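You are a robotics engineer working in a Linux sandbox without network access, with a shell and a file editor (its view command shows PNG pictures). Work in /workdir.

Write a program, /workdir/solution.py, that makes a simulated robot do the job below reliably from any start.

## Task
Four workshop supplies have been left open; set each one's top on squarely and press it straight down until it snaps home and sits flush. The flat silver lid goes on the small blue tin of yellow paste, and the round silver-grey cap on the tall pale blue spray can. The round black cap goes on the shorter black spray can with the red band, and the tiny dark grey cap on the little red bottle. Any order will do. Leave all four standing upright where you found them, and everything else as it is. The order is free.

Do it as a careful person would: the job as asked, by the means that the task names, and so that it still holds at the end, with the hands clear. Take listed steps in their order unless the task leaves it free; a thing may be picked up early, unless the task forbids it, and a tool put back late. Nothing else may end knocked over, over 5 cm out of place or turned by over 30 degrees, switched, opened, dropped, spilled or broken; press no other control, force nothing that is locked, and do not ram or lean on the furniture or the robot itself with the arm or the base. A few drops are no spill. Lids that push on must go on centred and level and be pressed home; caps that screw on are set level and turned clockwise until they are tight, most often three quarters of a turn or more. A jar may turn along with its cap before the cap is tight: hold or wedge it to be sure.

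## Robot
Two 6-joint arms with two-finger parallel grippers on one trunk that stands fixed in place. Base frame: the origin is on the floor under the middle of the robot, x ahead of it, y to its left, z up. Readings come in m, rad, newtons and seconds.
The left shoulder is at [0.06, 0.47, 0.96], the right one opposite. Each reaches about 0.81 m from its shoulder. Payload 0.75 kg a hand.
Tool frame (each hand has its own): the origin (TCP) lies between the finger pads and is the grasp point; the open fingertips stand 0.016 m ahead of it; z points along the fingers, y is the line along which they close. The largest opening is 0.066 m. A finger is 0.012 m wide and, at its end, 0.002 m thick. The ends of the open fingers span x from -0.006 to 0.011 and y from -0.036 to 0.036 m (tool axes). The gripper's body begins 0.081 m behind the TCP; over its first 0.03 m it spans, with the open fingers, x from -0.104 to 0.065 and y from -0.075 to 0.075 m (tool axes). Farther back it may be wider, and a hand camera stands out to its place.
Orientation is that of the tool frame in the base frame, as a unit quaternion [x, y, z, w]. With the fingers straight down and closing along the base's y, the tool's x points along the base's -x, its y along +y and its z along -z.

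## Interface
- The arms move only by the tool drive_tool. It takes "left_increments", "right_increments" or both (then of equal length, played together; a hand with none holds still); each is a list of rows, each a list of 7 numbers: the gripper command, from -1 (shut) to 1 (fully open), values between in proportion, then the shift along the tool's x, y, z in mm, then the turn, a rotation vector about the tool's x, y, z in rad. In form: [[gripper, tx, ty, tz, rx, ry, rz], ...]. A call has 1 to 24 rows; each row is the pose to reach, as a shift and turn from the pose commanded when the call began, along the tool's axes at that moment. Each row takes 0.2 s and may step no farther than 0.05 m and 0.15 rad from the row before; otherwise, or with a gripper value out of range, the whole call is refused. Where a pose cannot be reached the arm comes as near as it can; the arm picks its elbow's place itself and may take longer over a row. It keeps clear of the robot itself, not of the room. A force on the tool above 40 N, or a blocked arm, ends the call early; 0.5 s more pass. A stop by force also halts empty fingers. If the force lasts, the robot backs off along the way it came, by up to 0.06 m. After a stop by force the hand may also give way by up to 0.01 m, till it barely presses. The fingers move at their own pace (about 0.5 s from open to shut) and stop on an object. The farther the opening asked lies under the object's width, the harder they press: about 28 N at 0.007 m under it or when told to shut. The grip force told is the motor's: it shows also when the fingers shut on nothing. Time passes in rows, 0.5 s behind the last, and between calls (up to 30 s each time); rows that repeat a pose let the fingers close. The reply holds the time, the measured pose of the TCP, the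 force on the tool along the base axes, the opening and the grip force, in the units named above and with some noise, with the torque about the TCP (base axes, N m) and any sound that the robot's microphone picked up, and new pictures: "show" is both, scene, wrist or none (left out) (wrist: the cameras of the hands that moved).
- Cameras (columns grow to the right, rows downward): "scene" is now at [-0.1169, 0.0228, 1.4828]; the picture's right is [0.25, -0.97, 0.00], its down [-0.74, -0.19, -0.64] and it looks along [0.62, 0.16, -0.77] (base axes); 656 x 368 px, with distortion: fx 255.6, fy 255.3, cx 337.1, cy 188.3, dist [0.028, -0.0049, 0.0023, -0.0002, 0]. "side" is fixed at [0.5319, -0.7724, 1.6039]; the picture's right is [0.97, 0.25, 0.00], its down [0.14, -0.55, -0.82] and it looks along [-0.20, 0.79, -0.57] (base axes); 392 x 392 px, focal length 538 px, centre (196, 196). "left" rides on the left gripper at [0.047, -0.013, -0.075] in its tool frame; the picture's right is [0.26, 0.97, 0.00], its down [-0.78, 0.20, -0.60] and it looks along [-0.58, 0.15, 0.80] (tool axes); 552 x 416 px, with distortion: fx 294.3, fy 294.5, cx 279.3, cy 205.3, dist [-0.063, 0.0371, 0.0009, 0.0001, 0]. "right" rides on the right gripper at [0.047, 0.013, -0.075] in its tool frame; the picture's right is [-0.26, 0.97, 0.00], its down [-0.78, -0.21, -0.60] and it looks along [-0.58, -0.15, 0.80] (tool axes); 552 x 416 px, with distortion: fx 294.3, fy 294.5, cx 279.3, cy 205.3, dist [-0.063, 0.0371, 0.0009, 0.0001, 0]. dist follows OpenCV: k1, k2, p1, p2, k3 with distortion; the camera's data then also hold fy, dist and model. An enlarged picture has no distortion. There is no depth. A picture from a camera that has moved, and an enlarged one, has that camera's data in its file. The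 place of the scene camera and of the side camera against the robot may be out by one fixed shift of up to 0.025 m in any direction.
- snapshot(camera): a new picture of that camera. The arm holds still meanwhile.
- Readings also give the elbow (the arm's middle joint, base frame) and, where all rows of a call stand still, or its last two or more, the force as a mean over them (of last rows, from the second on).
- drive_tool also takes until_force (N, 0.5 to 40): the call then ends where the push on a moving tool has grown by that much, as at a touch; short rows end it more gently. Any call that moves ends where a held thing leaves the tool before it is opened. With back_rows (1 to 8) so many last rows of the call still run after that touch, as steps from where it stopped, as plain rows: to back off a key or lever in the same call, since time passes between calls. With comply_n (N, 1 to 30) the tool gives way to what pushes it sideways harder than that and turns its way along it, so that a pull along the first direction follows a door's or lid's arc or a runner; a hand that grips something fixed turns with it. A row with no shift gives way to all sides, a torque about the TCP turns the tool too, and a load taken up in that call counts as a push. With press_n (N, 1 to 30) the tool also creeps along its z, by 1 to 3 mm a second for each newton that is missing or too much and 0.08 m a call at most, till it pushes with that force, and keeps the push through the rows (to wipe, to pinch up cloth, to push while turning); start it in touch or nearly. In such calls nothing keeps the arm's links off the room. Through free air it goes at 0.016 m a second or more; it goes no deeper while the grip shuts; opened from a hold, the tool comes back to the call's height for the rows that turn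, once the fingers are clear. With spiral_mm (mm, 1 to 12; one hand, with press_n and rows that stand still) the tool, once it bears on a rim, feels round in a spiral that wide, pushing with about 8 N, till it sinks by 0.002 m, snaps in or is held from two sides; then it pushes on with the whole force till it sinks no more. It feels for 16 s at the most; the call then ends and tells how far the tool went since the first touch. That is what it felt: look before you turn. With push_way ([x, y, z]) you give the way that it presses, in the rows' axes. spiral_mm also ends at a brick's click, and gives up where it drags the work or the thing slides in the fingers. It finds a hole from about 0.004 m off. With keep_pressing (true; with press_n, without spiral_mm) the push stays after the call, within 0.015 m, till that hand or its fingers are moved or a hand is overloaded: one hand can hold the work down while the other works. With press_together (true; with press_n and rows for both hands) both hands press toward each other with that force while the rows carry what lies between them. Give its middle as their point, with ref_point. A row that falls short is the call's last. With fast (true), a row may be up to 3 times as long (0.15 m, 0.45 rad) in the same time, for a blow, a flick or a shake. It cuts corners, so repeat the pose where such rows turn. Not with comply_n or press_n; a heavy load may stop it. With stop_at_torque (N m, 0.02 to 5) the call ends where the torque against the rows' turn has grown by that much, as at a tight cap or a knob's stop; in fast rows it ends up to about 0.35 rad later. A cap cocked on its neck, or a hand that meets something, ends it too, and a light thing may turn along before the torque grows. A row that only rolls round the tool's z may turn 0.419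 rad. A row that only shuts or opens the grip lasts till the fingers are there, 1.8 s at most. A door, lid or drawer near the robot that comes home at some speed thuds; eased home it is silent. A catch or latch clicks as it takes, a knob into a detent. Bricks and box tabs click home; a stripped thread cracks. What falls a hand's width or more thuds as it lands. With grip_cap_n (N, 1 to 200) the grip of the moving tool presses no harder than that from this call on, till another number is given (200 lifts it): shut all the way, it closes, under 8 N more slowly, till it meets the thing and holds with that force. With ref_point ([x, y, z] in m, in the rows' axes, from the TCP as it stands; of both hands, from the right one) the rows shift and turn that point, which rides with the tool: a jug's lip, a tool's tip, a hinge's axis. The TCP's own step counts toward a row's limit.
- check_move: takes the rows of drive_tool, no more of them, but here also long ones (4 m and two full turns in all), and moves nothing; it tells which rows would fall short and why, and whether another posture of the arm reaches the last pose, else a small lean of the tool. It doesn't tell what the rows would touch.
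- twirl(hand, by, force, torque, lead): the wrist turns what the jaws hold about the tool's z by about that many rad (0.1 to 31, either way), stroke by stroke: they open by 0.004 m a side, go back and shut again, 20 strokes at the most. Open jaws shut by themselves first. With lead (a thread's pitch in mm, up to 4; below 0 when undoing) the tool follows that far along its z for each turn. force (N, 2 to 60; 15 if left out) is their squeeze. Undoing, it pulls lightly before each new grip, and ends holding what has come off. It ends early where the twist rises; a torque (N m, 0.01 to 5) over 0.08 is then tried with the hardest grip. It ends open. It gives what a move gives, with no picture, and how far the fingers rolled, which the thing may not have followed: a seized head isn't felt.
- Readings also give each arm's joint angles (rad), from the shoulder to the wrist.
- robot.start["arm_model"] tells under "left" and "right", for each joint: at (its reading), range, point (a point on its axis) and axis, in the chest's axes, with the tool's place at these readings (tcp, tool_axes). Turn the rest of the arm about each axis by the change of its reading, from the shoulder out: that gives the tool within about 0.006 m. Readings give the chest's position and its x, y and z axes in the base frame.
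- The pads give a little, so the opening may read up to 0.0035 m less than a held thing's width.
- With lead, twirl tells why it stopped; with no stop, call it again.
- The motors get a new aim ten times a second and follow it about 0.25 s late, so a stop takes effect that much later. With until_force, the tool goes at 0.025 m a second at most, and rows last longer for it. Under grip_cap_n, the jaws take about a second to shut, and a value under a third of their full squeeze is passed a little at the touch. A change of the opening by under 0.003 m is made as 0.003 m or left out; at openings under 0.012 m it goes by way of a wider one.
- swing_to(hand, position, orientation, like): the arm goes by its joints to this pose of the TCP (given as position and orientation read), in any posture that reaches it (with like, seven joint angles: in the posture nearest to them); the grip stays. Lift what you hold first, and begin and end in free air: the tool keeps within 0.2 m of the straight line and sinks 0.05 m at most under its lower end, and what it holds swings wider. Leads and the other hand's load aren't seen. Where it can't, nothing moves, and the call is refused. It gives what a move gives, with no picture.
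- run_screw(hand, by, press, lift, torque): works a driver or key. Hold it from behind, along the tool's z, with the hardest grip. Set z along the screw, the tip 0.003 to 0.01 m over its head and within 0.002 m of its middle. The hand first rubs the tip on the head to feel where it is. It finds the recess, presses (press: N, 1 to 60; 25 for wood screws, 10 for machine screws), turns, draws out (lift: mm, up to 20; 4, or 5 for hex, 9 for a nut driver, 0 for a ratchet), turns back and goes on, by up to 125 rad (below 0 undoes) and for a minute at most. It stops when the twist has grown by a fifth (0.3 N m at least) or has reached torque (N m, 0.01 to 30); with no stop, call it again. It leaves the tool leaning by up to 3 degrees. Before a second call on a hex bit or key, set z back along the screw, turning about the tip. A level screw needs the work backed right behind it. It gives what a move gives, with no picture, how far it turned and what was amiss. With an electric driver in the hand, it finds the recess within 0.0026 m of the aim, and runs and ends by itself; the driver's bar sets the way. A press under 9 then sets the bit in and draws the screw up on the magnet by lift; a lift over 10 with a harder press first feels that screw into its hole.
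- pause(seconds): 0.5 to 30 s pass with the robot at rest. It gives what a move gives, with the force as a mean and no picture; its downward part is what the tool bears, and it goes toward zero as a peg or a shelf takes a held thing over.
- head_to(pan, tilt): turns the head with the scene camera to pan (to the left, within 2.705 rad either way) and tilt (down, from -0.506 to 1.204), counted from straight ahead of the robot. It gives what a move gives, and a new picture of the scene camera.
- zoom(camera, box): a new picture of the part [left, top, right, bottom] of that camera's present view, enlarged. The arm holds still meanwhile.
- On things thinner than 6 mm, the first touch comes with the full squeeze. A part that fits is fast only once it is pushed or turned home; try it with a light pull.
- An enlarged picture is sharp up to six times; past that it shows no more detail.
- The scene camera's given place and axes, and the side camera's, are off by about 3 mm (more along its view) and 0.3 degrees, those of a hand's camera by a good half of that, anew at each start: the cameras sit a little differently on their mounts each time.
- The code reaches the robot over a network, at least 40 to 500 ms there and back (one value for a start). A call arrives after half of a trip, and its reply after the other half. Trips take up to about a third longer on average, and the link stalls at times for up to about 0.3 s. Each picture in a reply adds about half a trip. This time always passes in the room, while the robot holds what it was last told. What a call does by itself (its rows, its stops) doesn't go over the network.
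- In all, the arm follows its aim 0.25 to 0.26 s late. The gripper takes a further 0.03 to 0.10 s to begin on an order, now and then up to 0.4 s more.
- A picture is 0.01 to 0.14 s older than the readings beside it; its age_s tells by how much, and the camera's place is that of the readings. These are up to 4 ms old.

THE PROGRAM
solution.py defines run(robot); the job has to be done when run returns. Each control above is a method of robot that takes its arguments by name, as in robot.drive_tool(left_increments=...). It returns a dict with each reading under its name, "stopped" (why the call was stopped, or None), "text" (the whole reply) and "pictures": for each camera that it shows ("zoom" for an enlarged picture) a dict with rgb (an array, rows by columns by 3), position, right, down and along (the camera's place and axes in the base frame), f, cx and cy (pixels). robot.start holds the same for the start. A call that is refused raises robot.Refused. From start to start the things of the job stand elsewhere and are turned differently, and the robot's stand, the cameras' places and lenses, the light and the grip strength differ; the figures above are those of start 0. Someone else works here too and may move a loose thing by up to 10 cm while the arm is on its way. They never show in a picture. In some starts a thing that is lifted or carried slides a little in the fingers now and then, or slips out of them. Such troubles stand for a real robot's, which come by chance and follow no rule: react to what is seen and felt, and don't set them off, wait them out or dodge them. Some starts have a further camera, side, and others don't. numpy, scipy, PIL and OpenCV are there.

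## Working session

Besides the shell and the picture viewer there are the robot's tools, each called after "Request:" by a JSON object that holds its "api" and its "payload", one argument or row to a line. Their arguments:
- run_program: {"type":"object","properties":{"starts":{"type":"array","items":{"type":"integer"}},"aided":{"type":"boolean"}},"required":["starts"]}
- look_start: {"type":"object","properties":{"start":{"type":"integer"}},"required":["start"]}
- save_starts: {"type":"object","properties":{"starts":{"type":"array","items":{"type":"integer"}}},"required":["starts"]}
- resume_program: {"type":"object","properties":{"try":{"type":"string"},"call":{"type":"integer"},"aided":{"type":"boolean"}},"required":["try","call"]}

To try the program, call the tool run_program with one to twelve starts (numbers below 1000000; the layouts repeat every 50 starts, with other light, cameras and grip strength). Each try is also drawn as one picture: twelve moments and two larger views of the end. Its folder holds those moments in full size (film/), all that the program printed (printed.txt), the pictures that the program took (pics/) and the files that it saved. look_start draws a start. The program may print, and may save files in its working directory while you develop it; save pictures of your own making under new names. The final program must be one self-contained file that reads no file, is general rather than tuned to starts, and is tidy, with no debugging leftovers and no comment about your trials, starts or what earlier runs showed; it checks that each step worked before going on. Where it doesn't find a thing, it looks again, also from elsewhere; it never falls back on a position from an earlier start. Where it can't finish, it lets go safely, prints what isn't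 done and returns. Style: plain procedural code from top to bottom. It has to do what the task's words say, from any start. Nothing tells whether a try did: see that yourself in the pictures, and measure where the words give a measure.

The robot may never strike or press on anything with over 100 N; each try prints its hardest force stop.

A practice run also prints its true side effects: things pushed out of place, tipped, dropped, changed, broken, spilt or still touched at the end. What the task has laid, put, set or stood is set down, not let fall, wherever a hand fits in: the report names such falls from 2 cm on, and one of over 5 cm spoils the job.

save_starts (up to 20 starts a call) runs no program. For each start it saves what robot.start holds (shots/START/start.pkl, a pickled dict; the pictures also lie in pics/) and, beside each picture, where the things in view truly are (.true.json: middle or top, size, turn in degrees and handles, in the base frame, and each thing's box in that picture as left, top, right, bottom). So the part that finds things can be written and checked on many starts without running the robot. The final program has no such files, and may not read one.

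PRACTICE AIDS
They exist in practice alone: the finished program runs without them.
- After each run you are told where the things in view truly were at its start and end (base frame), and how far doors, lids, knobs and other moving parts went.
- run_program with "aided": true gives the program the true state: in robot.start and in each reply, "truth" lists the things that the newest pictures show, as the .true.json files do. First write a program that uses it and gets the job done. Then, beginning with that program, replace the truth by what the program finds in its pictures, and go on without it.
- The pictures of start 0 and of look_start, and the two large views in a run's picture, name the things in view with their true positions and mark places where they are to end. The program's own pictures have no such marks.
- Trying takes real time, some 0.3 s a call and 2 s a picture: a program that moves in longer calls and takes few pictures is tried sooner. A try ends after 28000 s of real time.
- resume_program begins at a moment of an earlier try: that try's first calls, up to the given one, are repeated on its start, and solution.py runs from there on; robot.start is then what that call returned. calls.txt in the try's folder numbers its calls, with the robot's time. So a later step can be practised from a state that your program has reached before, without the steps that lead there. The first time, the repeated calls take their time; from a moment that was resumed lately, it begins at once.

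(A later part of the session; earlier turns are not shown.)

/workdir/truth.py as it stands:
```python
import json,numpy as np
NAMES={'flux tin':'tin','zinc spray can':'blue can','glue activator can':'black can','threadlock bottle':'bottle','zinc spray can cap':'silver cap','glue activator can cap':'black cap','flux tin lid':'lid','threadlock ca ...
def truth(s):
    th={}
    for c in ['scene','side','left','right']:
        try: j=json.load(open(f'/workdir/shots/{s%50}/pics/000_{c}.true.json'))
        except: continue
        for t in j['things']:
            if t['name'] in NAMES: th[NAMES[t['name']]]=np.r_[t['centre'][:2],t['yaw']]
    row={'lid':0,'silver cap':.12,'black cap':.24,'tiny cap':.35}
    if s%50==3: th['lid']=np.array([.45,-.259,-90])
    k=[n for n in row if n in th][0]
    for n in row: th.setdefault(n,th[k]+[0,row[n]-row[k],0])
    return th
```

```bash
cd /workdir && cat src/p5_motion.py src/p6_plan.py
```

```text
# ---------------------------------------------------------------- moving the arms

FULL_GAP = 0.066
TRAIL = np.array([0.002, 0.0, 0.005, 0.0025, 0.003, 0.0015])  # rad by which friction holds each joint back
SHOULDER_TRAIL = 0.0055  # the same for a rising shoulder, for each N m that it bears
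SLACK = np.array([0, 1.0, 0, 0, 0, 0])  # the ways at which the command lies on the joints
REVERSING_COST = np.array([2.0, 4.0, 2.0, 1.0, 1.0, 1.0])


class Trouble(Exception):
    """A step did not work."""


def note(job, reply):
    """Take in the readings of a reply."""
    for arm in job.arms.values():
        arm.read = pose(Rotation.from_quat(reply[arm.name + "_orientation"]).as_matrix(), reply[arm.name + "_position"])
        arm.q = inverse(arm, arm.read)
        arm.gap = reply[arm.name + "_finger_gap"]
        arm.force = np.array(reply.get(arm.name + "_mean force", reply[arm.name + "_force"]))
    job.reply = reply
    return reply


def trail(arm, q, way):
    """How far the command lies from joints that last moved the given way."""
    lead = TRAIL * way
    lead[1] = SHOULDER_TRAIL * weight_torques(arm, q)[1] * (way[1] - 1) / 2
    return lead


def play(job, arm, aims, **options):
    """Send commanded joint angles as rows; raises Trouble where the robot stops them."""
    for first in range(0, len(aims), 24):
        back, rows = inv(forward(arm, arm.aim)), []
        for arm.aim in aims[first:first + 24]:
            step = back @ forward(arm, arm.aim)
            rows.append([2 * arm.opening / FULL_GAP - 1, *(step[:3, 3] / MM).tolist(), *turn_vector(step[:3, :3]).tolist()])
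        reply = note(job, job.robot.drive_tool(**{arm.name + "_increments": rows}, **options))
        if reply["stopped"]:
            arm.aim, arm.way = arm.q, SLACK
            raise Trouble("the %s arm was stopped: %s" % (arm.name, reply["stopped"]))


def spaced(arm, first, last, pace):
    """Rows from one command to another, none longer than pace (m) or turning too fast."""
    _, _, axes, tips = links(arm, np.linspace(first, last, 21))
    turns = norm(turn_vector(axes[1:] @ np.swapaxes(axes[:-1], 1, 2)), axis=1)
    count = 20 * max(norm(np.diff(tips, axis=0), axis=1).max() / pace, turns.max() / 0.1)
    return list(np.linspace(first, last, int(max(count, np.abs(last - first).max() / 0.15)) + 2)[1:])


def travel(job, arm, path, pace=0.025, load=0.0):
    """Move through joint angles, taking up each joint's friction first where it turns round."""
    aims, q = [arm.aim], arm.q
    for goal in path:
        way = np.where(np.abs(goal - q) > 1e-6, np.sign(goal - q), arm.way)
        if np.any(way != arm.way):
            aims += spaced(arm, aims[-1], aims[-1] + trail(arm, q, way) - trail(arm, q, arm.way), 0.04)
        aims += spaced(arm, aims[-1], aims[-1] + goal - q + trail(arm, goal, way) - trail(arm, q, way) + load, pace)
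        q, arm.way = goal, way
    play(job, arm, aims[1:] + aims[-1:])


def set_fingers(job, arm, opening, force=200):
    arm.opening = min(opening, FULL_GAP)
    play(job, arm, [arm.aim] * 8, grip_cap_n=force)


def correction(job, arm, tool, tolerance):
    """The joint changes worth making toward a tool frame; friction makes small ones unsure, so few are used."""
    goal = joints_for(job, arm, tool)
    weighted = jacobian(arm, goal) / tolerance[:, None]
    miss, best, least = weighted @ (goal - arm.q), None, np.inf
    for used in itertools.product((False, True), repeat=6):
        used, change = np.array(used), np.zeros(6)
        change[used] = np.linalg.lstsq(weighted[:, used], miss, rcond=None)[0]
        cost = (np.sum((weighted @ change - miss) ** 2) + np.sum((change - goal + arm.q) ** 2) / 0.03 ** 2
                + np.where(change * arm.way < 0, REVERSING_COST, 0.5) @ used)
        if cost < least:
            best, least = change, cost
    return best


def settle(job, arm, tool, tolerance, tries=8):
    """Bring the tool to a frame close by, to within about the tolerance on each of the six axes."""
    for _ in range(tries):
        change = correction(job, arm, tool, tolerance)
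        if not change.any():
            break
        travel(job, arm, [arm.q + change], 0.006)


def hand_frame(place, heading, pitch, roll=0.0):
    """A tool frame whose fingers lean from straight down by pitch toward heading, with the camera behind."""
    return pose(turn(UP * heading) @ turn((0, np.pi - pitch, 0)) @ turn((roll, 0, 0)), place)


def parked(arm):
    return inverse(arm, hand_frame((0.28, arm.shoulder[1], 1.2), 0, 0))


# ---------------------------------------------------------------- taking pictures

def tagged(picture, arm):
    """The picture with its centre counted from the middle of the first pixel, and the state of its arm."""
    state = dict(q=arm.q, gap=arm.gap) if arm else {}
    return dict(picture, cx=picture["cx"] - 0.5, cy=picture["cy"] - 0.5, arm=arm, **state)


def enlarged(job, picture, middle, factor):
    size = np.array(picture["rgb"].shape[1::-1])
    half = size / factor / 2
    middle = np.clip(middle, half, size - half)
    box = np.round(np.r_[middle - half, middle + half]).astype(int).tolist()
    camera = picture["arm"].name if picture["arm"] else "scene"
    return tagged(job.robot.zoom(camera=camera, box=box)["pictures"]["zoom"], picture["arm"])


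def take_survey(job, pan=0.0):
    """One sharp picture of the whole work area from the head."""
    picture = tagged(note(job, job.robot.head_to(pan=pan, tilt=0.75))["pictures"]["scene"], None)
    camera = given_camera(picture)
    return stitched([enlarged(job, picture, project(picture, camera, placed(camera, np.array([u, v, 1]))), SURVEY_FOCUS / picture["f"])
                     for v in (0.09, -0.16) for u in (-0.66, -0.22, 0.22, 0.66)])


def hand_picture(job, arm):
    """A new picture from a hand's camera, which also refines the calibration."""
    play(job, arm, [arm.aim], show="wrist")
    picture = tagged(job.reply["pictures"][arm.name], arm)
    picture["calibrated"] = calibrate(job, picture)
    return picture


def calibrate_arm(job, arm):
    """Show the bench to a hand's camera in several postures, well above the cans."""
    side, good = np.sign(arm.shoulder[1]), 0
    for x, y, z, heading, pitch, roll in ((0.40, 0.36, 1.17, -0.9, -0.1, 0.0), (0.48, 0.42, 1.17, -0.1, 0.1, 0.4),
                                          (0.32, 0.38, 1.16, -0.2, -0.1, -0.4), (0.46, 0.30, 1.18, -1.5, 0.6, 0.0),
                                          (0.36, 0.10, 1.18, -0.3, 0.5, 0.0)):
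        travel(job, arm, [inverse(arm, hand_frame((x, side * y, z), side * heading, pitch, side * roll))])
        good += hand_picture(job, arm)["calibrated"]
    travel(job, arm, [parked(arm)])
    return good


# ---------------------------------------------------------------- planning

def block(xs, ys, zs):
    """Points on the faces of a box given in mm, at most 14 mm apart."""
    steps = [np.linspace(low, high, int((high - low) / 14) + 2) for low, high in (xs, ys, zs)]
    points = np.stack(np.meshgrid(*steps), -1).reshape(-1, 3)
    return points[np.any((points == points.min(0)) | (points == points.max(0)), 1)] * MM


FINGER_POINTS = np.vstack([block((back, front), (0, thick), (z, z)) for z, back, front, thick in (
    (15.8, -2, 10, 2), (4, -6, 12, 7), (-10, -11, 15, 13), (-25, -16, 18, 20), (-40, -21, 21, 25), (-57, -26, 28, 27))])
PALM_POINTS = np.vstack([block((-30, 25), (-75, 75), (-100, -78)), block((40, 65), (-25, 25), (-100, -80)),
                         block((-40, 20), (-30, 30), (-145, -100)), block((-115, -60), (-22, 22), (-140, -95))])
TIP = np.array([(-1.2, 0, 15.8), (9.3, 0, 15.8)]) * MM
CAMERA_CORNER = np.array([65, 0, -80]) * MM


def clearance(job, arm, q, opening, beside=(), load=None):
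    """How far the arm stays from the bench and the things, for each row of joint readings.

    The load is a top with its frame in the hand. It and the fingers may touch the things beside them, and the bench."""
    errors = job.errors[arm.errors]
    elbow, wrist, axes, tip = links(arm, bent(arm, errors, q))
    fingers = np.vstack([(FINGER_POINTS + (0, opening / 2, 0)) * (1, side, 1) for side in (-1, 1)])
    if load:
        fingers = np.vstack([fingers, placed(load[1], load[0].parts[0].points[::3])])
    points = np.vstack([fingers, PALM_POINTS]) @ np.swapaxes(axes, 1, 2) + tip[:, None]
    limbs = [wrist + share * (elbow - wrist) for share in np.linspace(0, 1, 12)] + [wrist + 0.04 * axes[..., 2]]
    points = np.concatenate([points, np.stack(limbs, 1)], 1) + errors[15:18]
    thickness = np.r_[np.zeros(points.shape[1] - len(limbs)), np.full(len(limbs), 0.04)]
    least = points[..., 2] - BENCH - thickness
    if beside:
        least[:, :len(fingers)] = 1
    for thing in job.things.values():
        if thing.frame is not None and not (load and thing is load[0]):
            away = norm(points[..., :2] - thing.frame[:2, 3], axis=-1)
            for radius, height in thing.bulk:
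                gap = np.hypot(np.maximum(away - radius, 0), np.maximum(points[..., 2] - thing.frame[2, 3] - height, 0)) - thickness
                first = len(fingers) if any(thing is other for other in beside) else 0
                least[:, first:] = np.minimum(least[:, first:], gap[:, first:])
    return least.min(1)


def awkwardness(arm, q):
    """A cost for postures near the end of the arm's reach, a straight wrist or a joint's limit."""
    margin = np.minimum(q - arm.limits[:, 0], arm.limits[:, 1] - q).min(-1)
    elbow, wrist = q[..., 2] - arm.bend, q[..., 4]
    cost = (12 * np.maximum(0.7 - elbow, 0) ** 2 + 8 * np.maximum(0.55 - wrist, 0) ** 2
            + 10 * np.maximum(0.3 - margin, 0) ** 2 + 0.1 * q[..., 3] ** 2)
    return np.where((elbow < 0.15) | (wrist < 0.2) | (margin < 0.07), np.inf, cost)


def grip_frame(top, pitch):
    """The tool in the top's axes when its fingertips grip the top, leaning by pitch."""
    axes = hand_frame((0, 0, 0), 0, pitch)
    tips = placed(axes, TIP)
    contact = tips[tips[:, 2].argmin()] + (tips.mean(0) - tips[tips[:, 2].argmin()]) * np.cos(pitch) ** 2
    rise = max(top.tip_height - tips[:, 2].min(), top.soft * (9 * MM - placed(axes, CAMERA_CORNER)[2]))
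    return shifted(axes, (2 * MM * np.sin(pitch) - contact[0], 0, min(rise, top.height - 8 * MM * top.soft - tips[:, 2].min())))


def headings(thing, top):
    """The ways in which a top's own x axis may point when it stands on or over the thing."""
    return np.arange(72) * np.pi / 36 if top.yaws == 1 else yaw_of(thing.frame) + np.array([0, np.pi])


def best_heading(job, arm, top, thing, grip, heights, opening):
    """The best way for the hand to come straight down over a thing: (cost, heading)."""
    ways = headings(thing, top)
    q = joints_for(job, arm, [[shifted(standing(*thing.frame[:2, 3], way), UP * height) @ grip for height in heights] for way in ways])
    costs = awkwardness(arm, q).max(1) + np.abs(q[:, 0, 3] - q[:, -1, 3])
    possible = np.isfinite(costs)
    if possible.any():
        load = None if thing is top else (top, inv(grip))
        room = clearance(job, arm, q[possible].reshape(-1, 6), opening, (thing,), load).reshape(-1, len(heights)).min(1)
        costs[possible] += np.where(room < 3 * MM, np.inf, np.maximum(25 * MM - room, 0) ** 2 / (10 * MM) ** 2)
        job.room = dict(zip(ways[possible], room))  #dev
    return costs.min(), ways[costs.argmin()]


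def opening_for(top):
    return min(top.width + 14 * MM, FULL_GAP)


def setting_heading(job, arm, top, grip):
    return best_heading(job, arm, top, top.base, grip, (top.seat, top.base.height + 8 * MM), top.width + 6 * MM)


def plan_grip(job, top):
    """The hand, the lean of its fingers and its heading that suit both taking the top and setting it on."""
    best = SimpleNamespace(cost=np.inf)
    for arm, pitch in itertools.product(job.arms.values(), np.arange(-42, 73, 3) * DEG):
        grip, cost = grip_frame(top, pitch), 2 * (pitch - top.pitch) ** 2 + 4 * (pitch < 0)
        if cost < best.cost:
            cost += setting_heading(job, arm, top, grip)[0]
        if cost < best.cost:
            taking, heading = best_heading(job, arm, top, top, grip, (0, top.height + 5 * MM), opening_for(top))
            if cost + 0.6 * taking < best.cost:
                best = SimpleNamespace(cost=cost + 0.6 * taking, arm=arm, pitch=pitch, heading=heading)
    return best


def within_reach(arm, frames):
    q = inverse(arm, frames)
    q[..., 2] = np.maximum(q[..., 2], arm.bend + 0.3)
    q[..., 4] = np.clip(q[..., 4], 0.25, arm.limits[4, 1] - 0.1)
    return q


def route(job, arm, goal):
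    """Joint angles that lead to the goal, clear of everything: up and back, across, and down again."""
    def detours(q):
        frame, back = forward(arm, q), -about_z(q[0])[:, 0]
        vias = within_reach(arm, np.array([shifted(frame, UP * up + back * inward) for up in (0.03, 0.07, 0.12, 0.18, 0.25)
                                           for inward in (0, 0.04, 0.1)]))
        vias[:, [3, 5]] = np.where(np.abs(vias[:, [3, 5]] - q[[3, 5]]) < 2, vias[:, [3, 5]], q[[3, 5]])
        return [(via, crowding(q, via, 1)) for via in [q, *np.clip(vias, *(arm.limits + (0.07, -0.07)).T)]]

    def crowding(first, last, easing):
        """By how much the leg comes too near to something; with easing, room has to grow from its first end on."""
        q = np.linspace(first, last, int(np.abs(last - first).max() / 0.04) + 2)
        room, tips = clearance(job, arm, q, opening, load=load), links(arm, q)[3]
        wanted = np.minimum(room[0] + 0.25 * norm(tips - tips[0], axis=1), 35 * MM) if easing else 35 * MM
        return max(np.max(wanted - room), 0)

    def length(first, last):
        return norm(np.diff(links(arm, np.linspace(first, last, 5))[3], axis=0), axis=1).sum()

    load = arm.held and (arm.held, arm.held.in_hand)
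    opening = arm.gap if load else arm.opening
    options = sorted(((length(arm.q, first) + length(first, last) + length(last, goal) + 40 * max(rising, sinking), first, last)
                      for first, rising in detours(arm.q) for last, sinking in detours(goal)), key=lambda option: option[0])
    best, least = None, np.inf
    for cost, first, last in options:
        if cost < least:
            cost += 40 * crowding(first, last, 0)
            if cost < least:
                best, least = [first, last, goal], cost
    job.dbg = least  #dev
    return best
```

```bash
cd /workdir && cat src/p7_hand.py probe3.py dev_log.py core.py ed.py dm.py
```

```text
# ---------------------------------------------------------------- close work

PAD_GIVE = 0.4 * MM
HELD_SPREAD = np.array([2 * MM, 1 * MM, 2 * MM, 1.5 * DEG, 4 * DEG, 1.5 * DEG, 0.005, 0.06])
CLOSE_SPREAD = np.array([5 * MM, 5 * MM, 1.5 * MM, 0.3 * DEG, 0.3 * DEG, 5 * DEG])
ROUGH = np.array([1.5 * MM] * 3 + [1 * DEG] * 3)
FINE = np.array([0.3 * MM, 0.3 * MM, 0.5 * MM, 0.5 * DEG, 0.5 * DEG, 0.5 * DEG])


def corners(thing):
    return placed(thing.frame, np.vstack([part.points for part in thing.parts]))


def close_up(job, picture, points):
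    """The part of a hand's picture that shows the points, enlarged where that pays."""
    pixels = np.clip(project(picture, true_camera(job, picture), points), 0, picture["rgb"].shape[1::-1])
    low, high = pixels.min(0), pixels.max(0)
    factor = min(np.min(picture["rgb"].shape[1::-1] / (high - low + 30)), 3)
    return enlarged(job, picture, (low + high) / 2, factor) if factor > 1.3 else picture


def upright(frame, height=0.0, turned=0.0):
    """The level frame at a height over the bench, straight above this one and turned against it."""
    return shifted(standing(*frame[:2, 3], yaw_of(frame) + turned), UP * height)


def locate(job, picture, thing, reach=0.0):
    """Refine the place of a standing thing, which may be off by reach; returns the share of edges that agree."""
    frame = upright(thing.frame)
    if reach:
        steps = np.arange(-reach, reach, 1 * MM)
        shifts = np.stack(np.meshgrid(steps, steps, 0), -1).reshape(-1, 3)
        scores = scan(job, picture, thing, frame, shifts, blockers_of(job, picture, thing))
        frame = shifted(frame, shifts[np.argmax(scores - 3 * norm(shifts, axis=1))])
    thing.frame, support = fit_standing(job, picture, thing, frame, CLOSE_SPREAD)
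    return support


def locate_held(job, picture, top):
    """Refine how the top sits in the fingers; returns the share of edges that agree."""
    tool = picture_tool(picture, job.errors)
    swell = np.array([min((picture["gap"] + PAD_GIVE) / top.width - 1, 0) * (top.width > 0.044), top.swell[1]])

    def moved(change):
        return tool @ nudged(np.eye(4), change[:6]) @ top.in_hand @ swelling(top, swell + change[6:])

    change, support = fit(job, picture, top, moved, HELD_SPREAD, (12, 8, 5, 3, 2, 1.5, 1.5))
    top.in_hand, top.swell = nudged(np.eye(4), change[:6]) @ top.in_hand, swell + change[6:]
    top.frame = tool @ top.in_hand
    return support


def go(job, arm, tool):
    travel(job, arm, route(job, arm, joints_for(job, arm, tool)))


def slide(job, arm, tool, pace=0.008):
    """Move the tool along a straight line to a frame."""
    here = true_tool(job, arm)
    change = difference(tool, here)
    shares = np.linspace(0, 1, int(norm(change[:3]) / 0.015) + 2)[1:]
    travel(job, arm, [joints_for(job, arm, nudged(here, change * share)) for share in shares], pace)


def look_at_top(job, arm, top, reach=0.0):
    picture = hand_picture(job, arm)
    f0 = top.frame  #dev
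    if reach:
        locate(job, picture, top, reach)
    close = close_up(job, picture, corners(top))
    support = locate(job, close, top)
    log(' look', draw(job, close, [top]), int(picture['calibrated']), support, mmdeg(difference(top.frame, f0)), top.frame[:3, 3] / MM, tru(job, top.name))  #dev


def look_at_held(job, arm, top, base=None):
    picture = hand_picture(job, arm)
    top.frame = true_tool(job, arm) @ top.in_hand
    points = corners(top)
    f0, b0, s2 = top.in_hand, top.base.frame, 0.0  #dev
    if base:
        below = corners(base)
        points = np.vstack([points, below[below[:, 2] > BENCH + top.seat - 45 * MM]])
    close = close_up(job, picture, points)
    support = locate_held(job, close, top)
    if base:
        s2 = locate(job, close, base)
    log(' held', draw(job, close, [top, base] if base else [top]), int(picture['calibrated']), support, s2, 'slip', mmdeg(difference(top.in_hand, f0)), 'base', mmdeg(difference(top.base.frame, b0)), 'REL', relative(top), 'swell', top.swell * 100, 'gap', arm.gap / MM, tru(job, top.name, top.base.name))  #dev


def pick_up(job, arm, top, pitch, heading):
    grip, turned = grip_frame(top, pitch), heading - yaw_of(top.frame)

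    def over(height):
        return upright(top.frame, height, turned) @ grip

    arm.opening = top.opening
    go(job, arm, over(top.height + 15 * MM))
    look_at_top(job, arm, top, 12 * MM)
    slide(job, arm, over(top.height - top.tip_height + 5 * MM))
    settle(job, arm, over(top.height - top.tip_height + 5 * MM), ROUGH)
    look_at_top(job, arm, top)
    slide(job, arm, over(1 * MM), 0.005)
    settle(job, arm, over(0), FINE)
    log(' off', mmdeg(difference(true_tool(job, arm), over(0))), 'F', arm.force)  #dev
    look_at_top(job, arm, top)
    set_fingers(job, arm, 0, 8)
    top.in_hand, arm.held = inv(true_tool(job, arm)) @ upright(top.frame, 0, turned), top
    top.in_hand[1, 3] = 0
    look_at_held(job, arm, top)
    slide(job, arm, shifted(true_tool(job, arm), UP * 20 * MM))
    look_at_held(job, arm, top)


def put_on(job, arm, top):
    base = top.base
    _, heading = best_heading(job, arm, top, base, inv(top.in_hand), (top.seat, base.height + 8 * MM), top.width + 8 * MM)
    turned = heading - yaw_of(base.frame)

    def over(height):
        return upright(base.frame, height, turned) @ inv(top.in_hand)

    go(job, arm, over(base.height + 18 * MM))
    look_at_held(job, arm, top, base)
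    for height in (base.height + 8 * MM, (base.height + top.seat) / 2 + 7 * MM, top.seat + 7 * MM):
        slide(job, arm, over(height))
        settle(job, arm, over(height), FINE)
        look_at_held(job, arm, top, base)
    set_fingers(job, arm, 0)
    look_at_held(job, arm, top, base)
    for k in range(25):
        height = (true_tool(job, arm) @ top.in_hand)[2, 3] - BENCH
        travel(job, arm, [joints_for(job, arm, over(height - 1.5 * MM))], 0.003)
        log('   step', relative(top, true_tool(job, arm) @ top.in_hand), 'F', arm.force, 'lead', (arm.aim - arm.q) / MM, 'gap', arm.gap / MM, sounds(job))  #dev
        if "heard" in job.reply or height < top.seat - 8 * MM or arm.force[2] > 32:
            break
    look_at_held(job, arm, top, base)
    play(job, arm, [arm.q + trail(arm, arm.q, arm.way)] * 2)
    set_fingers(job, arm, top.width + 12 * MM)
    arm.held = None
    slide(job, arm, shifted(true_tool(job, arm), UP * (top.height + 5 * MM)))
    hand_picture(job, arm)  #dev
    log(' end', tru(job, top.name, base.name))  #dev
def run(robot):
    job=SimpleNamespace(robot=robot,arms={h:describe_arm(robot.start,h) for h in HANDS},errors=np.zeros(48),spread=np.diag(np.array(SCENE_SPREAD+ARM_SPREAD*2)**2),things=describe_things())
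    note(job,robot.start); t0=time.time()
    for arm in job.arms.values(): arm.aim=arm.q
    for arm in job.arms.values(): travel(job,arm,[parked(arm)])
    job.survey=take_survey(job); mark_bare_bench(job,job.survey)
    for arm in job.arms.values(): log('cal',calibrate_arm(job,arm),time.time()-t0,time.process_time())
    for n,th in job.things.items():
        th.frame,s=search(job,job.survey,th,(.3,-.6),(.8,.6)); log(n,th.frame[:2,3]/MM,s)
    for name in ('silver cap','tiny cap','lid'):
        top=job.things[name]; base=top.base
        arm,pitch,heading=plan_grip(job,top); log('==',name,arm.name,pitch/DEG,heading/DEG,time.time()-t0,time.process_time())
        try:
            pick_up(job,arm,top,pitch,heading); put_on(job,arm,top)
        except Trouble as e:
            log('TROUBLE',e); set_fingers(job,arm,top.opening); arm.held=None; slide(job,arm,shifted(true_tool(job,arm),UP*.05))
        travel(job,arm,route(job,arm,parked(arm)))
    log(time.time()-t0,time.process_time())
import pickle, time
np.set_printoptions(precision=1,suppress=True,linewidth=200)
LOG=open('log.txt','w')
def log(*a): LOG.write(' '.join(('%.2f'%x if isinstance(x,float) else str(x)) for x in a)+'\n'); LOG.flush()
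NAMES={'flux tin':'tin','zinc spray can':'blue can','glue activator can':'black can','threadlock bottle':'bottle','zinc spray can cap':'silver cap','glue activator can cap':'black cap','flux tin lid':'lid','threadlock cap':'tiny cap'}
def true_things(reply):
    t=reply.get('truth') or []
    if isinstance(t,dict): t=t.get('things',t)
    return {NAMES.get(x['name'],x['name']):x for x in t}
def tru(job,*names):
    t=true_things(job.reply)
    return ' '.join('%s:%s t%s y%s'%(n[:9],(np.array(t[n]['centre'])*1000).round().astype(int),t[n].get('tilt'),t[n].get('yaw')) for n in names if n in t)
def mmdeg(d): return np.r_[d[:3]/MM,d[3:]/DEG]
NPIC=[0]
def draw(job,p,things,tag=''):
    cam=true_camera(job,p); im=np.ascontiguousarray(p['rgb'][:,:,::-1]); im=(255*(im/255.)**.75).astype(np.uint8)
    for th in things:
        fr=th.frame@swelling(th,th.swell); pts,n=outline(p,cam,th,fr,blockers_of(job,p,th),160); px=project(p,cam,placed(fr,pts))
        if not len(px): continue
        d,cl=nearest_edges(p,px,n,1.5)
        for (u,v),g in zip(px,cl*np.exp(-.5*(d/1.2)**2)): cv2.circle(im,(int(u*16),int(v*16)),16,(0,int(255*g),int(255*(1-g))),-1,cv2.LINE_AA,4)
    NPIC[0]+=1; cv2.putText(im,'%d %s'%(NPIC[0],tag),(4,16),0,.5,(0,255,255),1); cv2.imwrite('d%03d.jpg'%NPIC[0],im)
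    q={k:v for k,v in p.items() if k not in('edges','tints','arm')}; q['arm']=p['arm'].name if p['arm'] else None
    pickle.dump(dict(picture=q,errors=job.errors,frames={n:t.frame for n,t in job.things.items()},names=[t.name for t in things],truth=true_things(job.reply),tag=tag,mounts={h:a.mount for h,a in job.arms.items()},swell={n:t.swell for n,t in job.things.items()},in_hand={n:getattr(t,'in_hand',None) for n,t in job.things.items()}),open('d%03d.pkl'%NPIC[0],'wb'))
    return NPIC[0]

def sounds(job):
    return {k:v for k,v in job.reply.items() if not k.startswith(('left','right','chest','head')) and k not in('text','pictures','truth','time_s','stopped')}

def relative(top,f=None):
    f=top.frame if f is None else f; b=top.base.frame; h=(inv(b)@f)[2,3]
    return np.r_[(f[:3,3]-placed(b,UP*h))[:2]/MM,h/MM,(f[:2,2]-b[:2,2])/DEG,((yaw_of(f)-yaw_of(b))/DEG+90)%180-90 if top.yaws>1 else 0]
import mk,pickle,json,time,glob,sys
exec(compile(mk.source(),'core_src','exec'))
np.set_printoptions(precision=2,suppress=True,linewidth=170)
def offline(start):
    st=pickle.load(open(f'/workdir/shots/{start}/start.pkl','rb'))
    job=SimpleNamespace(arms={h:describe_arm(st,h) for h in HANDS},errors=np.zeros(48),spread=np.diag(np.array(SCENE_SPREAD+ARM_SPREAD*2)**2))
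    for a in job.arms.values(): a.calibrated_at=np.zeros(6)
    return job
def fix(p,**kw): return dict(p,cx=p['cx']-.5,cy=p['cy']-.5,**kw)
def load(run,i):
    d=sorted(glob.glob('/workdir/runs/'+run+'*'))[0]; r=pickle.load(open(d+'/d%03d.pkl'%i,'rb'))
    job=offline(int(d.split('start')[1])%50); job.errors=r['errors']; job.things=describe_things()
    for n,t in job.things.items():
        t.frame=r['frames'][n]; t.in_hand=r['in_hand'][n]; t.swell=r.get('swell',{}).get(n,np.zeros(2))
    p=dict(r['picture']); p['arm']=job.arms[p['arm']] if p['arm'] else None
    if 'mounts' in r:
        for h,m in r['mounts'].items(): job.arms[h].mount=m
    return job,p,r
def edit(f,*pairs):
    f='/workdir/src/'+f if '/' not in f and f[0]=='p' and f[1].isdigit() else f
    s=open(f).read()
    for a,b in pairs:
        if isinstance(a,tuple):
            i=s.index(a[0]); j=s.index(a[1],i) if a[1] else len(s); s=s[:i]+b+s[j:]
        else:
            assert a in s,(f,a); s=s.replace(a,b)
    open(f,'w').write(s)
import sys,glob,cv2,numpy as np
# dm.py rundir cols scale ids...
d=sorted(glob.glob('/workdir/runs/'+sys.argv[1]+'*'))[0]; cols=int(sys.argv[2]); sc=float(sys.argv[3])
ids=[int(x) for x in sys.argv[4:]]
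fs=[d+'/d%03d.jpg'%i for i in ids] or sorted(glob.glob(d+'/d*.jpg'))
ims=[cv2.resize(cv2.imread(f),(int(552*sc),int(416*sc)),interpolation=cv2.INTER_AREA) for f in fs]
while len(ims)%cols: ims.append(ims[0]*0)
cv2.imwrite('/workdir/v/a.png',np.vstack([np.hstack(ims[r*cols:r*cols+cols]) for r in range(len(ims)//cols)]))
```

```bash
cd /workdir && ls runs && cat runs/015_start0/log.txt | cut -c1-260 | head -70; cat t22.py t18.py
```

```text
003_start0
004_start0
005_start0
006_start0
006_start6
007_start3
008_start3
009_start3
010_start6
011_start0
011_start1
012_start10
012_start18
012_start19
012_start2
012_start23
012_start28
012_start3
012_start5
012_start7
012_start9
013_start0
014_start0
015_start0
015_start6
cal 5 72.44 2.84
cal 5 123.82 4.50
blue can [541.4  50.8] 0.70
black can [491.9 186.2] 0.61
tin [ 564.6 -150. ] 0.97
bottle [443.2 408.7] 0.80
silver cap [394.   48.6] 0.77
black cap [393.8 168.9] 0.85
lid [393.4 -71.5] 0.96
tiny cap [393.8 279.1] 0.90
== silver cap left 51.00 30.00 137.41 18.17
 look 1 1 0.86 [ 0.2  0.1 -0.2 -0.1  0.   0. ] [394.3  48.7 899.8] silver ca:[400  48 919] t0 y-90.0
 look 2 1 0.87 [-0.4 -0.3  0.4  0.   0.  -0. ] [393.8  48.5 900.2] silver ca:[400  48 919] t0 y-90.0
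 off [ 0.1  0.1 -0.5  0.   0.3  0.4] F [-1.7  2.8  2.5]
 look 3 1 0.77 [-0.3 -0.4  0.1 -0.  -0.   0. ] [393.5  48.1 900.3] silver ca:[400  48 919] t0 y-90.0
 held 4 1 0.80 0.00 slip [ 1.4 -0.7 -2.2  0.2  0.  -0.1] base [0. 0. 0. 0. 0. 0.] REL [-149.3   -4.1    0.7   -0.1    0.2    0. ] swell [-6.2 -0.9] gap 46.40 silver ca:[400  48 919] t0 y-90.0 blue can:[545  50 988] t0 y-21.0
 held 5 1 0.71 0.00 slip [ 0.3 -0.  -0.2 -0.1  0.   0.1] base [0. 0. 0. 0. 0. 0.] REL [-149.5   -4.4   23.9   -0.     0.1    0. ] swell [-6.4  0.1] gap 46.40 silver ca:[400  48 942] t0 y-90.0 blue can:[545  50 988] t0 y-21.0
 held 6 0 0.70 0.28 slip [ 2.  -0.1  0.9 -0.1  0.1 -0.1] base [-0.1 -1.3  0.3  0.  -0.   0. ] REL [ -0.6   2.5 209.    0.3   0.    0. ] swell [-6.5 10.6] gap 46.40 silver ca:[ 549   49 1129] t0 y-164.0 blue can:[545  50 988] t0 y-21.0
 held 7 0 0.69 0.57 slip [-0.4  0.1  0.4  0.1  0.1  0. ] base [-1.8  0.7 -0.8 -0.  -0.  -0. ] REL [  2.1  -1.4 200.1  -0.3   0.5   0. ] swell [-3.  10.3] gap 48.10 silver ca:[ 550   47 1120] t0 y-165.0 blue can:[545  50 988] t0 y-21.0
 held 8 0 0.73 0.62 slip [-0.   0.1  0.   0.1  0.   0.1] base [ 0.4  0.4  0.4  0.  -0.   0. ] REL [  0.6   0.6 188.2  -0.3   0.2   0. ] swell [-3.  10.4] gap 48.10 silver ca:[ 548   49 1108] t0 y-165.0 blue can:[545  50 988] t0 y-21.0
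 held 9 0 0.71 0.65 slip [ 0.  -0.  -0.1  0.1  0.4  0. ] base [-0.6  0.3  0.5  0.  -0.   0. ] REL [  0.3   0.  183.7  -0.5  -0.1   0. ] swell [-3.  10.9] gap 48.10 silver ca:[ 547   49 1104] t1 y-165.0 blue can:[545  50 988] t0 y-21.0
 held 10 0 0.71 0.63 slip [ 0.3 -0.  -0.7  0.1  0.   0.1] base [ 0.3 -0.2 -0.1  0.   0.  -0. ] REL [  0.    0.1 185.8  -0.8   0.1   0. ] swell [-4.2 10.2] gap 47.50 silver ca:[ 548   48 1106] t1 y-165.0 blue can:[545  50 988] t0 y-21.0
   step [  0.5  -0.5 174.5   0.9  -0.2   0. ] F [-15.9  12.9  -7.5] lead [ 3.6  1.3 -0.8 -4.6 -3.4  7.4] gap 47.50 {}
   step [  0.4   0.6 174.5  -0.3   0.1   0. ] F [ 22.2 -18.    8.7] lead [ -2.  -38.2   7.4  -0.3  -6.7   1.3] gap 47.50 {}
   step [  0.   -0.1 173.8  -0.3   0.1   0. ] F [-9.3  8.3 -2.1] lead [-1.9  6.9 -6.6  6.1  5.1 -6.2] gap 47.50 {}
   step [  0.4   0.4 173.5  -0.    0.2   0. ] F [-1.7  1.   4.6] lead [ 1.8  8.  -5.8  3.5  5.5 -1.1] gap 47.50 {}
   step [ -0.5  -0.6 172.6  -0.2  -0.1   0. ] F [-3.3  1.6  4.1] lead [-0.3  9.1  3.5 -3.   1.1 -1.4] gap 47.50 {}
   step [  0.7  -0.5 171.7  -0.    0.3   0. ] F [ 8.  -7.4 13.2] lead [ 2.3  7.6  6.   3.   3.7 -7.2] gap 47.50 {}
   step [ -0.8   1.1 172.    0.4  -0.1   0. ] F [ 6.2 -4.5 -1.5] lead [ -3.3 -34.3  14.3  11.2 -11.2  -8.1] gap 47.50 {}
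   step [ -0.    0.1 171.4  -0.1   0.2   0. ] F [ 1.3 -0.1  9.2] lead [ -4.1  10.1  12.5  15.4  -8.6 -11.7] gap 47.50 {}
   step [  0.2  -0.3 171.3  -0.2   0.1   0. ] F [ 4.1 -2.5 11.5] lead [ -3.5  11.2  13.3  14.2  -0.5 -11.7] gap 47.50 {}
   step [  0.3  -0.1 171.3  -0.1   0.2   0. ] F [ 2.5 -2.5 10.1] lead [ 2.7 12.4 14.2 -2.   2.1  6.4] gap 47.50 {}
   step [  0.3  -0.5 171.2  -0.2   0.3   0. ] F [11.  -9.8 16.7] lead [ 1.6 13.9 13.4  5.1  7.2  0.1] gap 47.50 {}
   step [ -0.1  -0.1 171.1  -0.3  -0.2   0. ] F [-7.4  7.3  1.5] lead [ 0.4 15.2  5.  -0.4  6.6  1.4] gap 47.50 {}
   step [ -0.1   0.3 170.2   0.    0.1   0. ] F [-0.9 -0.3  9.9] lead [ 3.  17.  13.3  0.5  1.5 -0.6] gap 47.50 {'heard': 'snap'}
 held 11 0 0.66 0.38 slip [ 0.4 -0.  -0.6  0.2  1.7 -0.1] base [ 0.8 -1.4  0.1 -0.   0.   0. ] REL [ -1.7   1.9 170.9   1.4  -0.9   0. ] swell [-4.2  9.8] gap 47.50 silver ca:[ 548   48 1092] t1 y-165.0 blue can:[546  49 989] t1 y-21.0
 end silver ca:[ 545   50 1091] t0 y-165.0 blue can:[545  50 988] t0 y-21.0
== tiny cap left 15.00 330.00 440.79 24.25
 look 12 1 0.91 [-0.3  0.1  0.3 -0.  -0.   0. ] [393.4 279.1 900.3] tiny cap:[400 278 907] t0 y-90.0
 look 13 1 0.82 [-0.1 -0.1  0.   0.   0.   0. ] [393.3 279.  900.3] tiny cap:[400 278 907] t0 y-90.0
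 off [ 0.5  0.1 -0.1  0.6  0.3  0.3] F [-11.4   5.4  -0.4]
 look 14 1 0.77 [ 0.1  0.  -0.1  0.  -0.   0. ] [393.3 279.  900.3] tiny cap:[400 278 907] t0 y-90.0
 held 15 1 0.84 0.00 slip [-0.6 -0.4 -0.6  0.   0.2  0. ] base [0. 0. 0. 0. 0. 0.] REL [ -49.1 -129.5    0.9    0.2   -0.     0. ] swell [ 0.  -0.7] gap 15.40 tiny cap:[401 278 907] t0 y-90.0 bottle:[449 407 925] t0 y-53.0
 held 16 1 0.83 0.00 slip [-0.  -0.  -0.   0.1 -0.1  0. ] base [0. 0. 0. 0. 0. 0.] REL [ -51.7 -128.2   17.5    0.9   -0.3    0. ] swell [ 0.  -0.8] gap 15.40 tiny cap:[398 280 924] t1 y-90.0 bottle:[449 407 925] t0 y-53.0
 held 17 1 0.69 0.86 slip [-0.   0.1  0.1 -0.2  0.2  0.1] base [-0.3 -0.2 -0.2  0.  -0.   0.8] REL [-0.1  1.  71.8 -0.3 -0.   0. ] swell [-0.  -1.6] gap 15.40 tiny cap:[449 408 978] t1 y-67.0 bottle:[449 407 925] t0 y-53.0
 held 18 1 0.81 0.85 slip [ 0.1 -0.1 -0.3  0.1  0.2  0. ] base [ 0.1 -0.2  0.  -0.  -0.   0.4] REL [ 0.7  0.9 58.8  0.8 -0.4  0. ] swell [ 0.  -2.2] gap 15.40 tiny cap:[451 408 965] t0 y-66.0 bottle:[449 407 925] t0 y-53.0
 held 19 1 0.86 0.83 slip [-0.   0.  -0.  -0.1  0.   0.1] base [-0.1  0.2  0.4 -0.   0.  -0.1] REL [-1.1  0.6 51.9 -0.1 -0.4  0. ] swell [ 0.  -2.4] gap 15.40 tiny cap:[448 408 958] t1 y-66.0 bottle:[449 407 925] t0 y-53.0
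 held 20 1 0.86 0.84 slip [ 0.   0.  -0.1 -0.1  0.1  0.1] base [ 0.1  0.1 -0.1 -0.   0.   0.3] REL [ 0.5 -0.1 47.6  0.5  0.3  0. ] swell [ 0.  -2.5] gap 15.40 tiny cap:[450 407 954] t0 y-66.0 bottle:[449 407 925] t0 y-53.0
 held 21 1 0.87 0.85 slip [-0.1  0.   0.1 -0.  -0.1  0. ] base [-0.   0.1  0.  -0.  -0.   0. ] REL [-0.2  0.3 47.5  0.7 -0.   0. ] swell [-0.  -2.1] gap 14.60 tiny cap:[449 407 954] t0 y-66.0 bottle:[449 407 925] t0 y-53.0
   step [ 1.2  0.3 45.3 -0.   0.   0. ] F [17.  -1.6  1.9] lead [ -7.  -26.8  11.1  12.8  -9.6 -10.4] gap 14.60 {}
   step [-0.2 -1.2 42.7 -0.  -0.   0. ] F [16.5 -1.4  1.1] lead [ -2.9 -27.3   7.7   5.5  -4.8  -1.2] gap 14.60 {}
   step [ 0.6 -0.8 41.5 -0.4  0.4  0. ] F [ 4.7 -1.3  6.5] lead [-0.2  0.9  4.  12.1  4.  -5.2] gap 14.60 {}
   step [ 0.2 -0.  41.8 -0.3 -0.1  0. ] F [-2.9  1.1  1.7] lead [-2.5  5.5 -6.1 13.1 10.4 -5.9] gap 14.60 {}
   step [-0.8  0.5 41.7 -0.  -0.1  0. ] F [-9.3  0.9 -1.1] lead [ 1.7 10.5 -7.1  5.9  7.  -4.9] gap 14.60 {}
   step [ 0.   0.3 41.6 -0.   0.   0. ] F [-13.7   0.4   1.1] lead [ 0.9 12.8 -5.1  5.7 -2.4 -7.9] gap 14.60 {}
   step [ 1.1 -0.7 41.6 -0.1  0.4  0. ] F [ 1.7  0.4 11.4] lead [-5.1 13.3  8.9 12.8 -3.2 -7.8] gap 14.60 {}
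   step [ 1.  -0.2 41.3 -0.3  0.   0. ] F [ 5.1 -0.6 12.3] lead [-4.4 14.6 10.7 16.5 -1.2 -8.8] gap 14.60 {}
   step [ 0.1 -0.  40.4 -0.   0.1  0. ] F [ 7.6 -2.9 15.1] lead [ -1.7  15.7  11.5  14.5   4.1 -10. ] gap 14.60 {'heard': 'snap'}
 held 22 1 0.89 0.82 slip [-0.2  0.   0.3  0.1 -0.3 -0. ] base [ 0.9  0.  -0.1 -0.1  0.   0.4] REL [-0.3  0.  40.4 -0.3  0.1  0. ] swell [-0.  -0.8] gap 14.60 tiny cap:[450 407 947] t1 y-66.0 bottle:[450 407 925] t0 y-53.0
 end tiny cap:[450 407 947] t0 y-66.0 bottle:[450 407 925] t0 y-53.0
== lid right 30.00 90.08 702.09 32.67
 look 23 1 0.83 [ 0.5 -1.3  0.6 -0.2 -0.  -0.1] [394.  -72.6 900.8] lid:[400 -72 902] t0 y-90.0
 look 24 1 0.84 [-0.1 -0.3  0.1  0.  -0.   0. ] [393.9 -73.  900.9] lid:[400 -72 902] t0 y-90.0
 off [-0.   0.3  0.   0.1  0.4 -0.2] F [-1.5  0.1  5.1]
 look 25 1 0.86 [ 0.   0.1 -0.1  0.1  0.   0.1] [394.  -72.9 900.8] lid:[400 -72 902] t0 y-90.0
 held 26 1 0.86 0.00 slip [ 0.1  0.2 -0.6  0.1 -0.2  0.4] base [0. 0. 0. 0. 0. 0.] REL [-169.2   76.7    0.6   -0.    -0.1  -62.8] swell [0.  0.1] gap 41.60 lid:[401 -72 903] t0 y-90.0 tin:[ 570 -150  908] t0 y-27.0
 held 27 1 0.79 0.00 slip [-0.   0.   0.   0.  -0.1 -0. ] base [0. 0. 0. 0. 0. 0.] REL [-169.5   75.2   20.3    0.     0.3  -62.7] swell [-0.  0.] gap 41.60 lid:[401 -74 922] t0 y-90.0 tin:[ 570 -150  908] t0 y-27.0
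 held 28 1 0.90 0.50 slip [ 0.4  0.  -0.2  0.  -0.3 -0.1] base [-0.3  0.6  0.2 -0.   0.   0.2] REL [-2.4  4.3 35.   0.2 -0.2  0.4] swell [ 0. -0.] gap 41.60 lid:[ 569 -147  937] t1 y153.0 tin:[ 570 -150  908] t0 y-27.0
 held 29 1 0.86 0.47 slip [0.  0.  0.1 0.  0.  0. ] base [ 0.1 -0.2 -0.2  0.   0.  -0.1] REL [-0.2  0.  24.8 -0.   0.3 -0.4] swell [-0.  -0.1] gap 41.60 lid:[ 571 -151  927] t0 y152.0 tin:[ 570 -150  908] t0 y-27.0
 held 30 1 0.86 0.44 slip [-0.   0.  -0.   0.1 -0.5 -0.1] base [ 0.7 -0.  -0.3  0.   0.   0.4] REL [-1.4 -0.3 19.7 -0.1  0.2 -0.2] swell [ 0.  -0.1] gap 41.60 lid:[ 571 -151  921] t0 y153.0 tin:[ 571 -151  908] t0 y-27.0
from core import *
# shape: tip z, tip back x, tip front x, back x at -45, front x at -35, thickness front-outer: (x,y) at tip, (x,y) at z=-20
def segs(g,side):
    zt,xb,xf,xb2,xf2,t0,xo,t1,yb,yf=g; y=33
    S=[((xb,y,zt),(xf,y,zt)),((xb,y,zt),(xb2,y+yb,-45)),((xf,y,zt),(xf2,y+yf,-35)),((xf,y+t0,zt),(xo,y+t1,-20))]
    return [(np.array(a)*(1,side,1)*MM,np.array(b)*(1,side,1)*MM) for a,b in S]
def pts(g):
    P=[];T=[]
    for side in (-1,1):
        for (a,b),n in zip(segs(g,side),(14,30,20,25)):
            u=np.linspace(.1,.9,n)[:,None]; P.append(a+u*(b-a)); T.append(np.tile(unit(b-a),(n,1)))
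    return np.vstack(P),np.vstack(T)
g=np.array([15,-1,9,-14,23.5,0.5,17,15.,1.5,1.3])
data=[]
for s in range(30):
    st=pickle.load(open(f'shots/{s}/start.pkl','rb'))
    for hand in HANDS: data.append([fix(st['pictures'][hand]),describe_arm(st,hand).mount,np.zeros(6),hand])
print('mount spread',[ (np.mean([d[1][:3,3] for d in data if d[3]==h],0)/MM, np.std([d[1][:3,3] for d in data if d[3]==h],0)/MM) for h in HANDS])
tr=1/np.array([2*MM]*3+[.25*DEG]*3)**2
for it,reach in enumerate((10,8,6,5,4,3,3,2,2,1.5,1.5,1.5)):
    A=np.eye(10)*1e-2; b=np.zeros(10); sup=[]
    for d in data:
        p,m,c,_=d; P,T=pts(g); px=project(p,nudged(m,c),P); n=unit((project(p,nudged(m,c),P+1e-4*T)-px)[:,::-1]*(1,-1))
        off,cl=nearest_edges(p,px,n,reach); cl=cl*in_picture(p,px,4)
        J=slopes(lambda x:np.sum(project(p,nudged(m,c+x[:6]),pts(g+x[6:])[0])*n,1),16); st=np.zeros(6)
        for w in reach*np.array([2,1,.7,.6]):
            W=cl/(1+((off-J[:,:6]@st)/w)**2)**2/10; H=J.T*W@J; H[:6,:6]+=np.diag(tr); r=J.T*W@off; r[:6]-=tr*c; st=np.linalg.solve(H[:6,:6],r[:6])
        d[2]=c+st; K=H[6:,:6]@inv(H[:6,:6]); A+=H[6:,6:]-K@H[:6,6:]; b+=r[6:]-K@r[:6]
        sup.append(cl*np.exp(-.5*((off-J[:,:6]@st)/1.)**2))
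    if it: g=g+np.linalg.solve(A,b)
    print(g,np.mean(sup).round(2))
sup=np.array(sup); print([x.mean().round(2) for x in np.split(sup,np.cumsum([14,30,20,25,14,30,20]),1)],np.sort(sup.mean(1))[:12])
for h in HANDS:
    C=np.array([d[2] for d in data if d[3]==h]); M=np.array([nudged(d[1],d[2])[:3,3] for d in data if d[3]==h])
    print(h,'change mean',C.mean(0)[:3]/MM,C.mean(0)[3:]/DEG,'sd',C.std(0)[:3]/MM,C.std(0)[3:]/DEG,'true mount',M.mean(0)/MM,M.std(0)/MM)
ims=[]
for p,m,c,_ in data[:60:10]:
    im=cv2.resize((255*(p['rgb'][:,:,::-1]/255.)**.55).astype(np.uint8),None,fx=1,fy=1)
    for u,v in project(p,nudged(m,c),pts(g)[0]): cv2.circle(im,(int(u*16),int(v*16)),12,(0,255,0),-1,cv2.LINE_AA,4)
    ims.append(im[60:])
cv2.imwrite('v/a.png',np.vstack([np.hstack(ims[:3]),np.hstack(ims[3:])]))
from core import *
from truth import truth
for s in ([int(a) for a in sys.argv[1:]] or range(30)):
    job=offline(s); job.things=describe_things(); tr=truth(s); o='%2d'%s; t=time.time()
    for n,th in job.things.items(): th.frame=standing(*tr[n][:2],tr[n][2]*DEG)
    for n in ('lid','tiny cap','black cap','silver cap'):
        top=job.things[n]; p=plan_grip(job,top)
        o+=' | %s p%3.0f h%4.0f c%4.1f'%(p.arm.name[0],p.pitch/DEG,(p.heading/DEG+180)%360-180,p.cost) if np.isfinite(p.cost) else ' |         NONE      '
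        top.frame=shifted(top.base.frame,UP*top.seat)
    print(o,'%.1f'%(time.time()-t))
```

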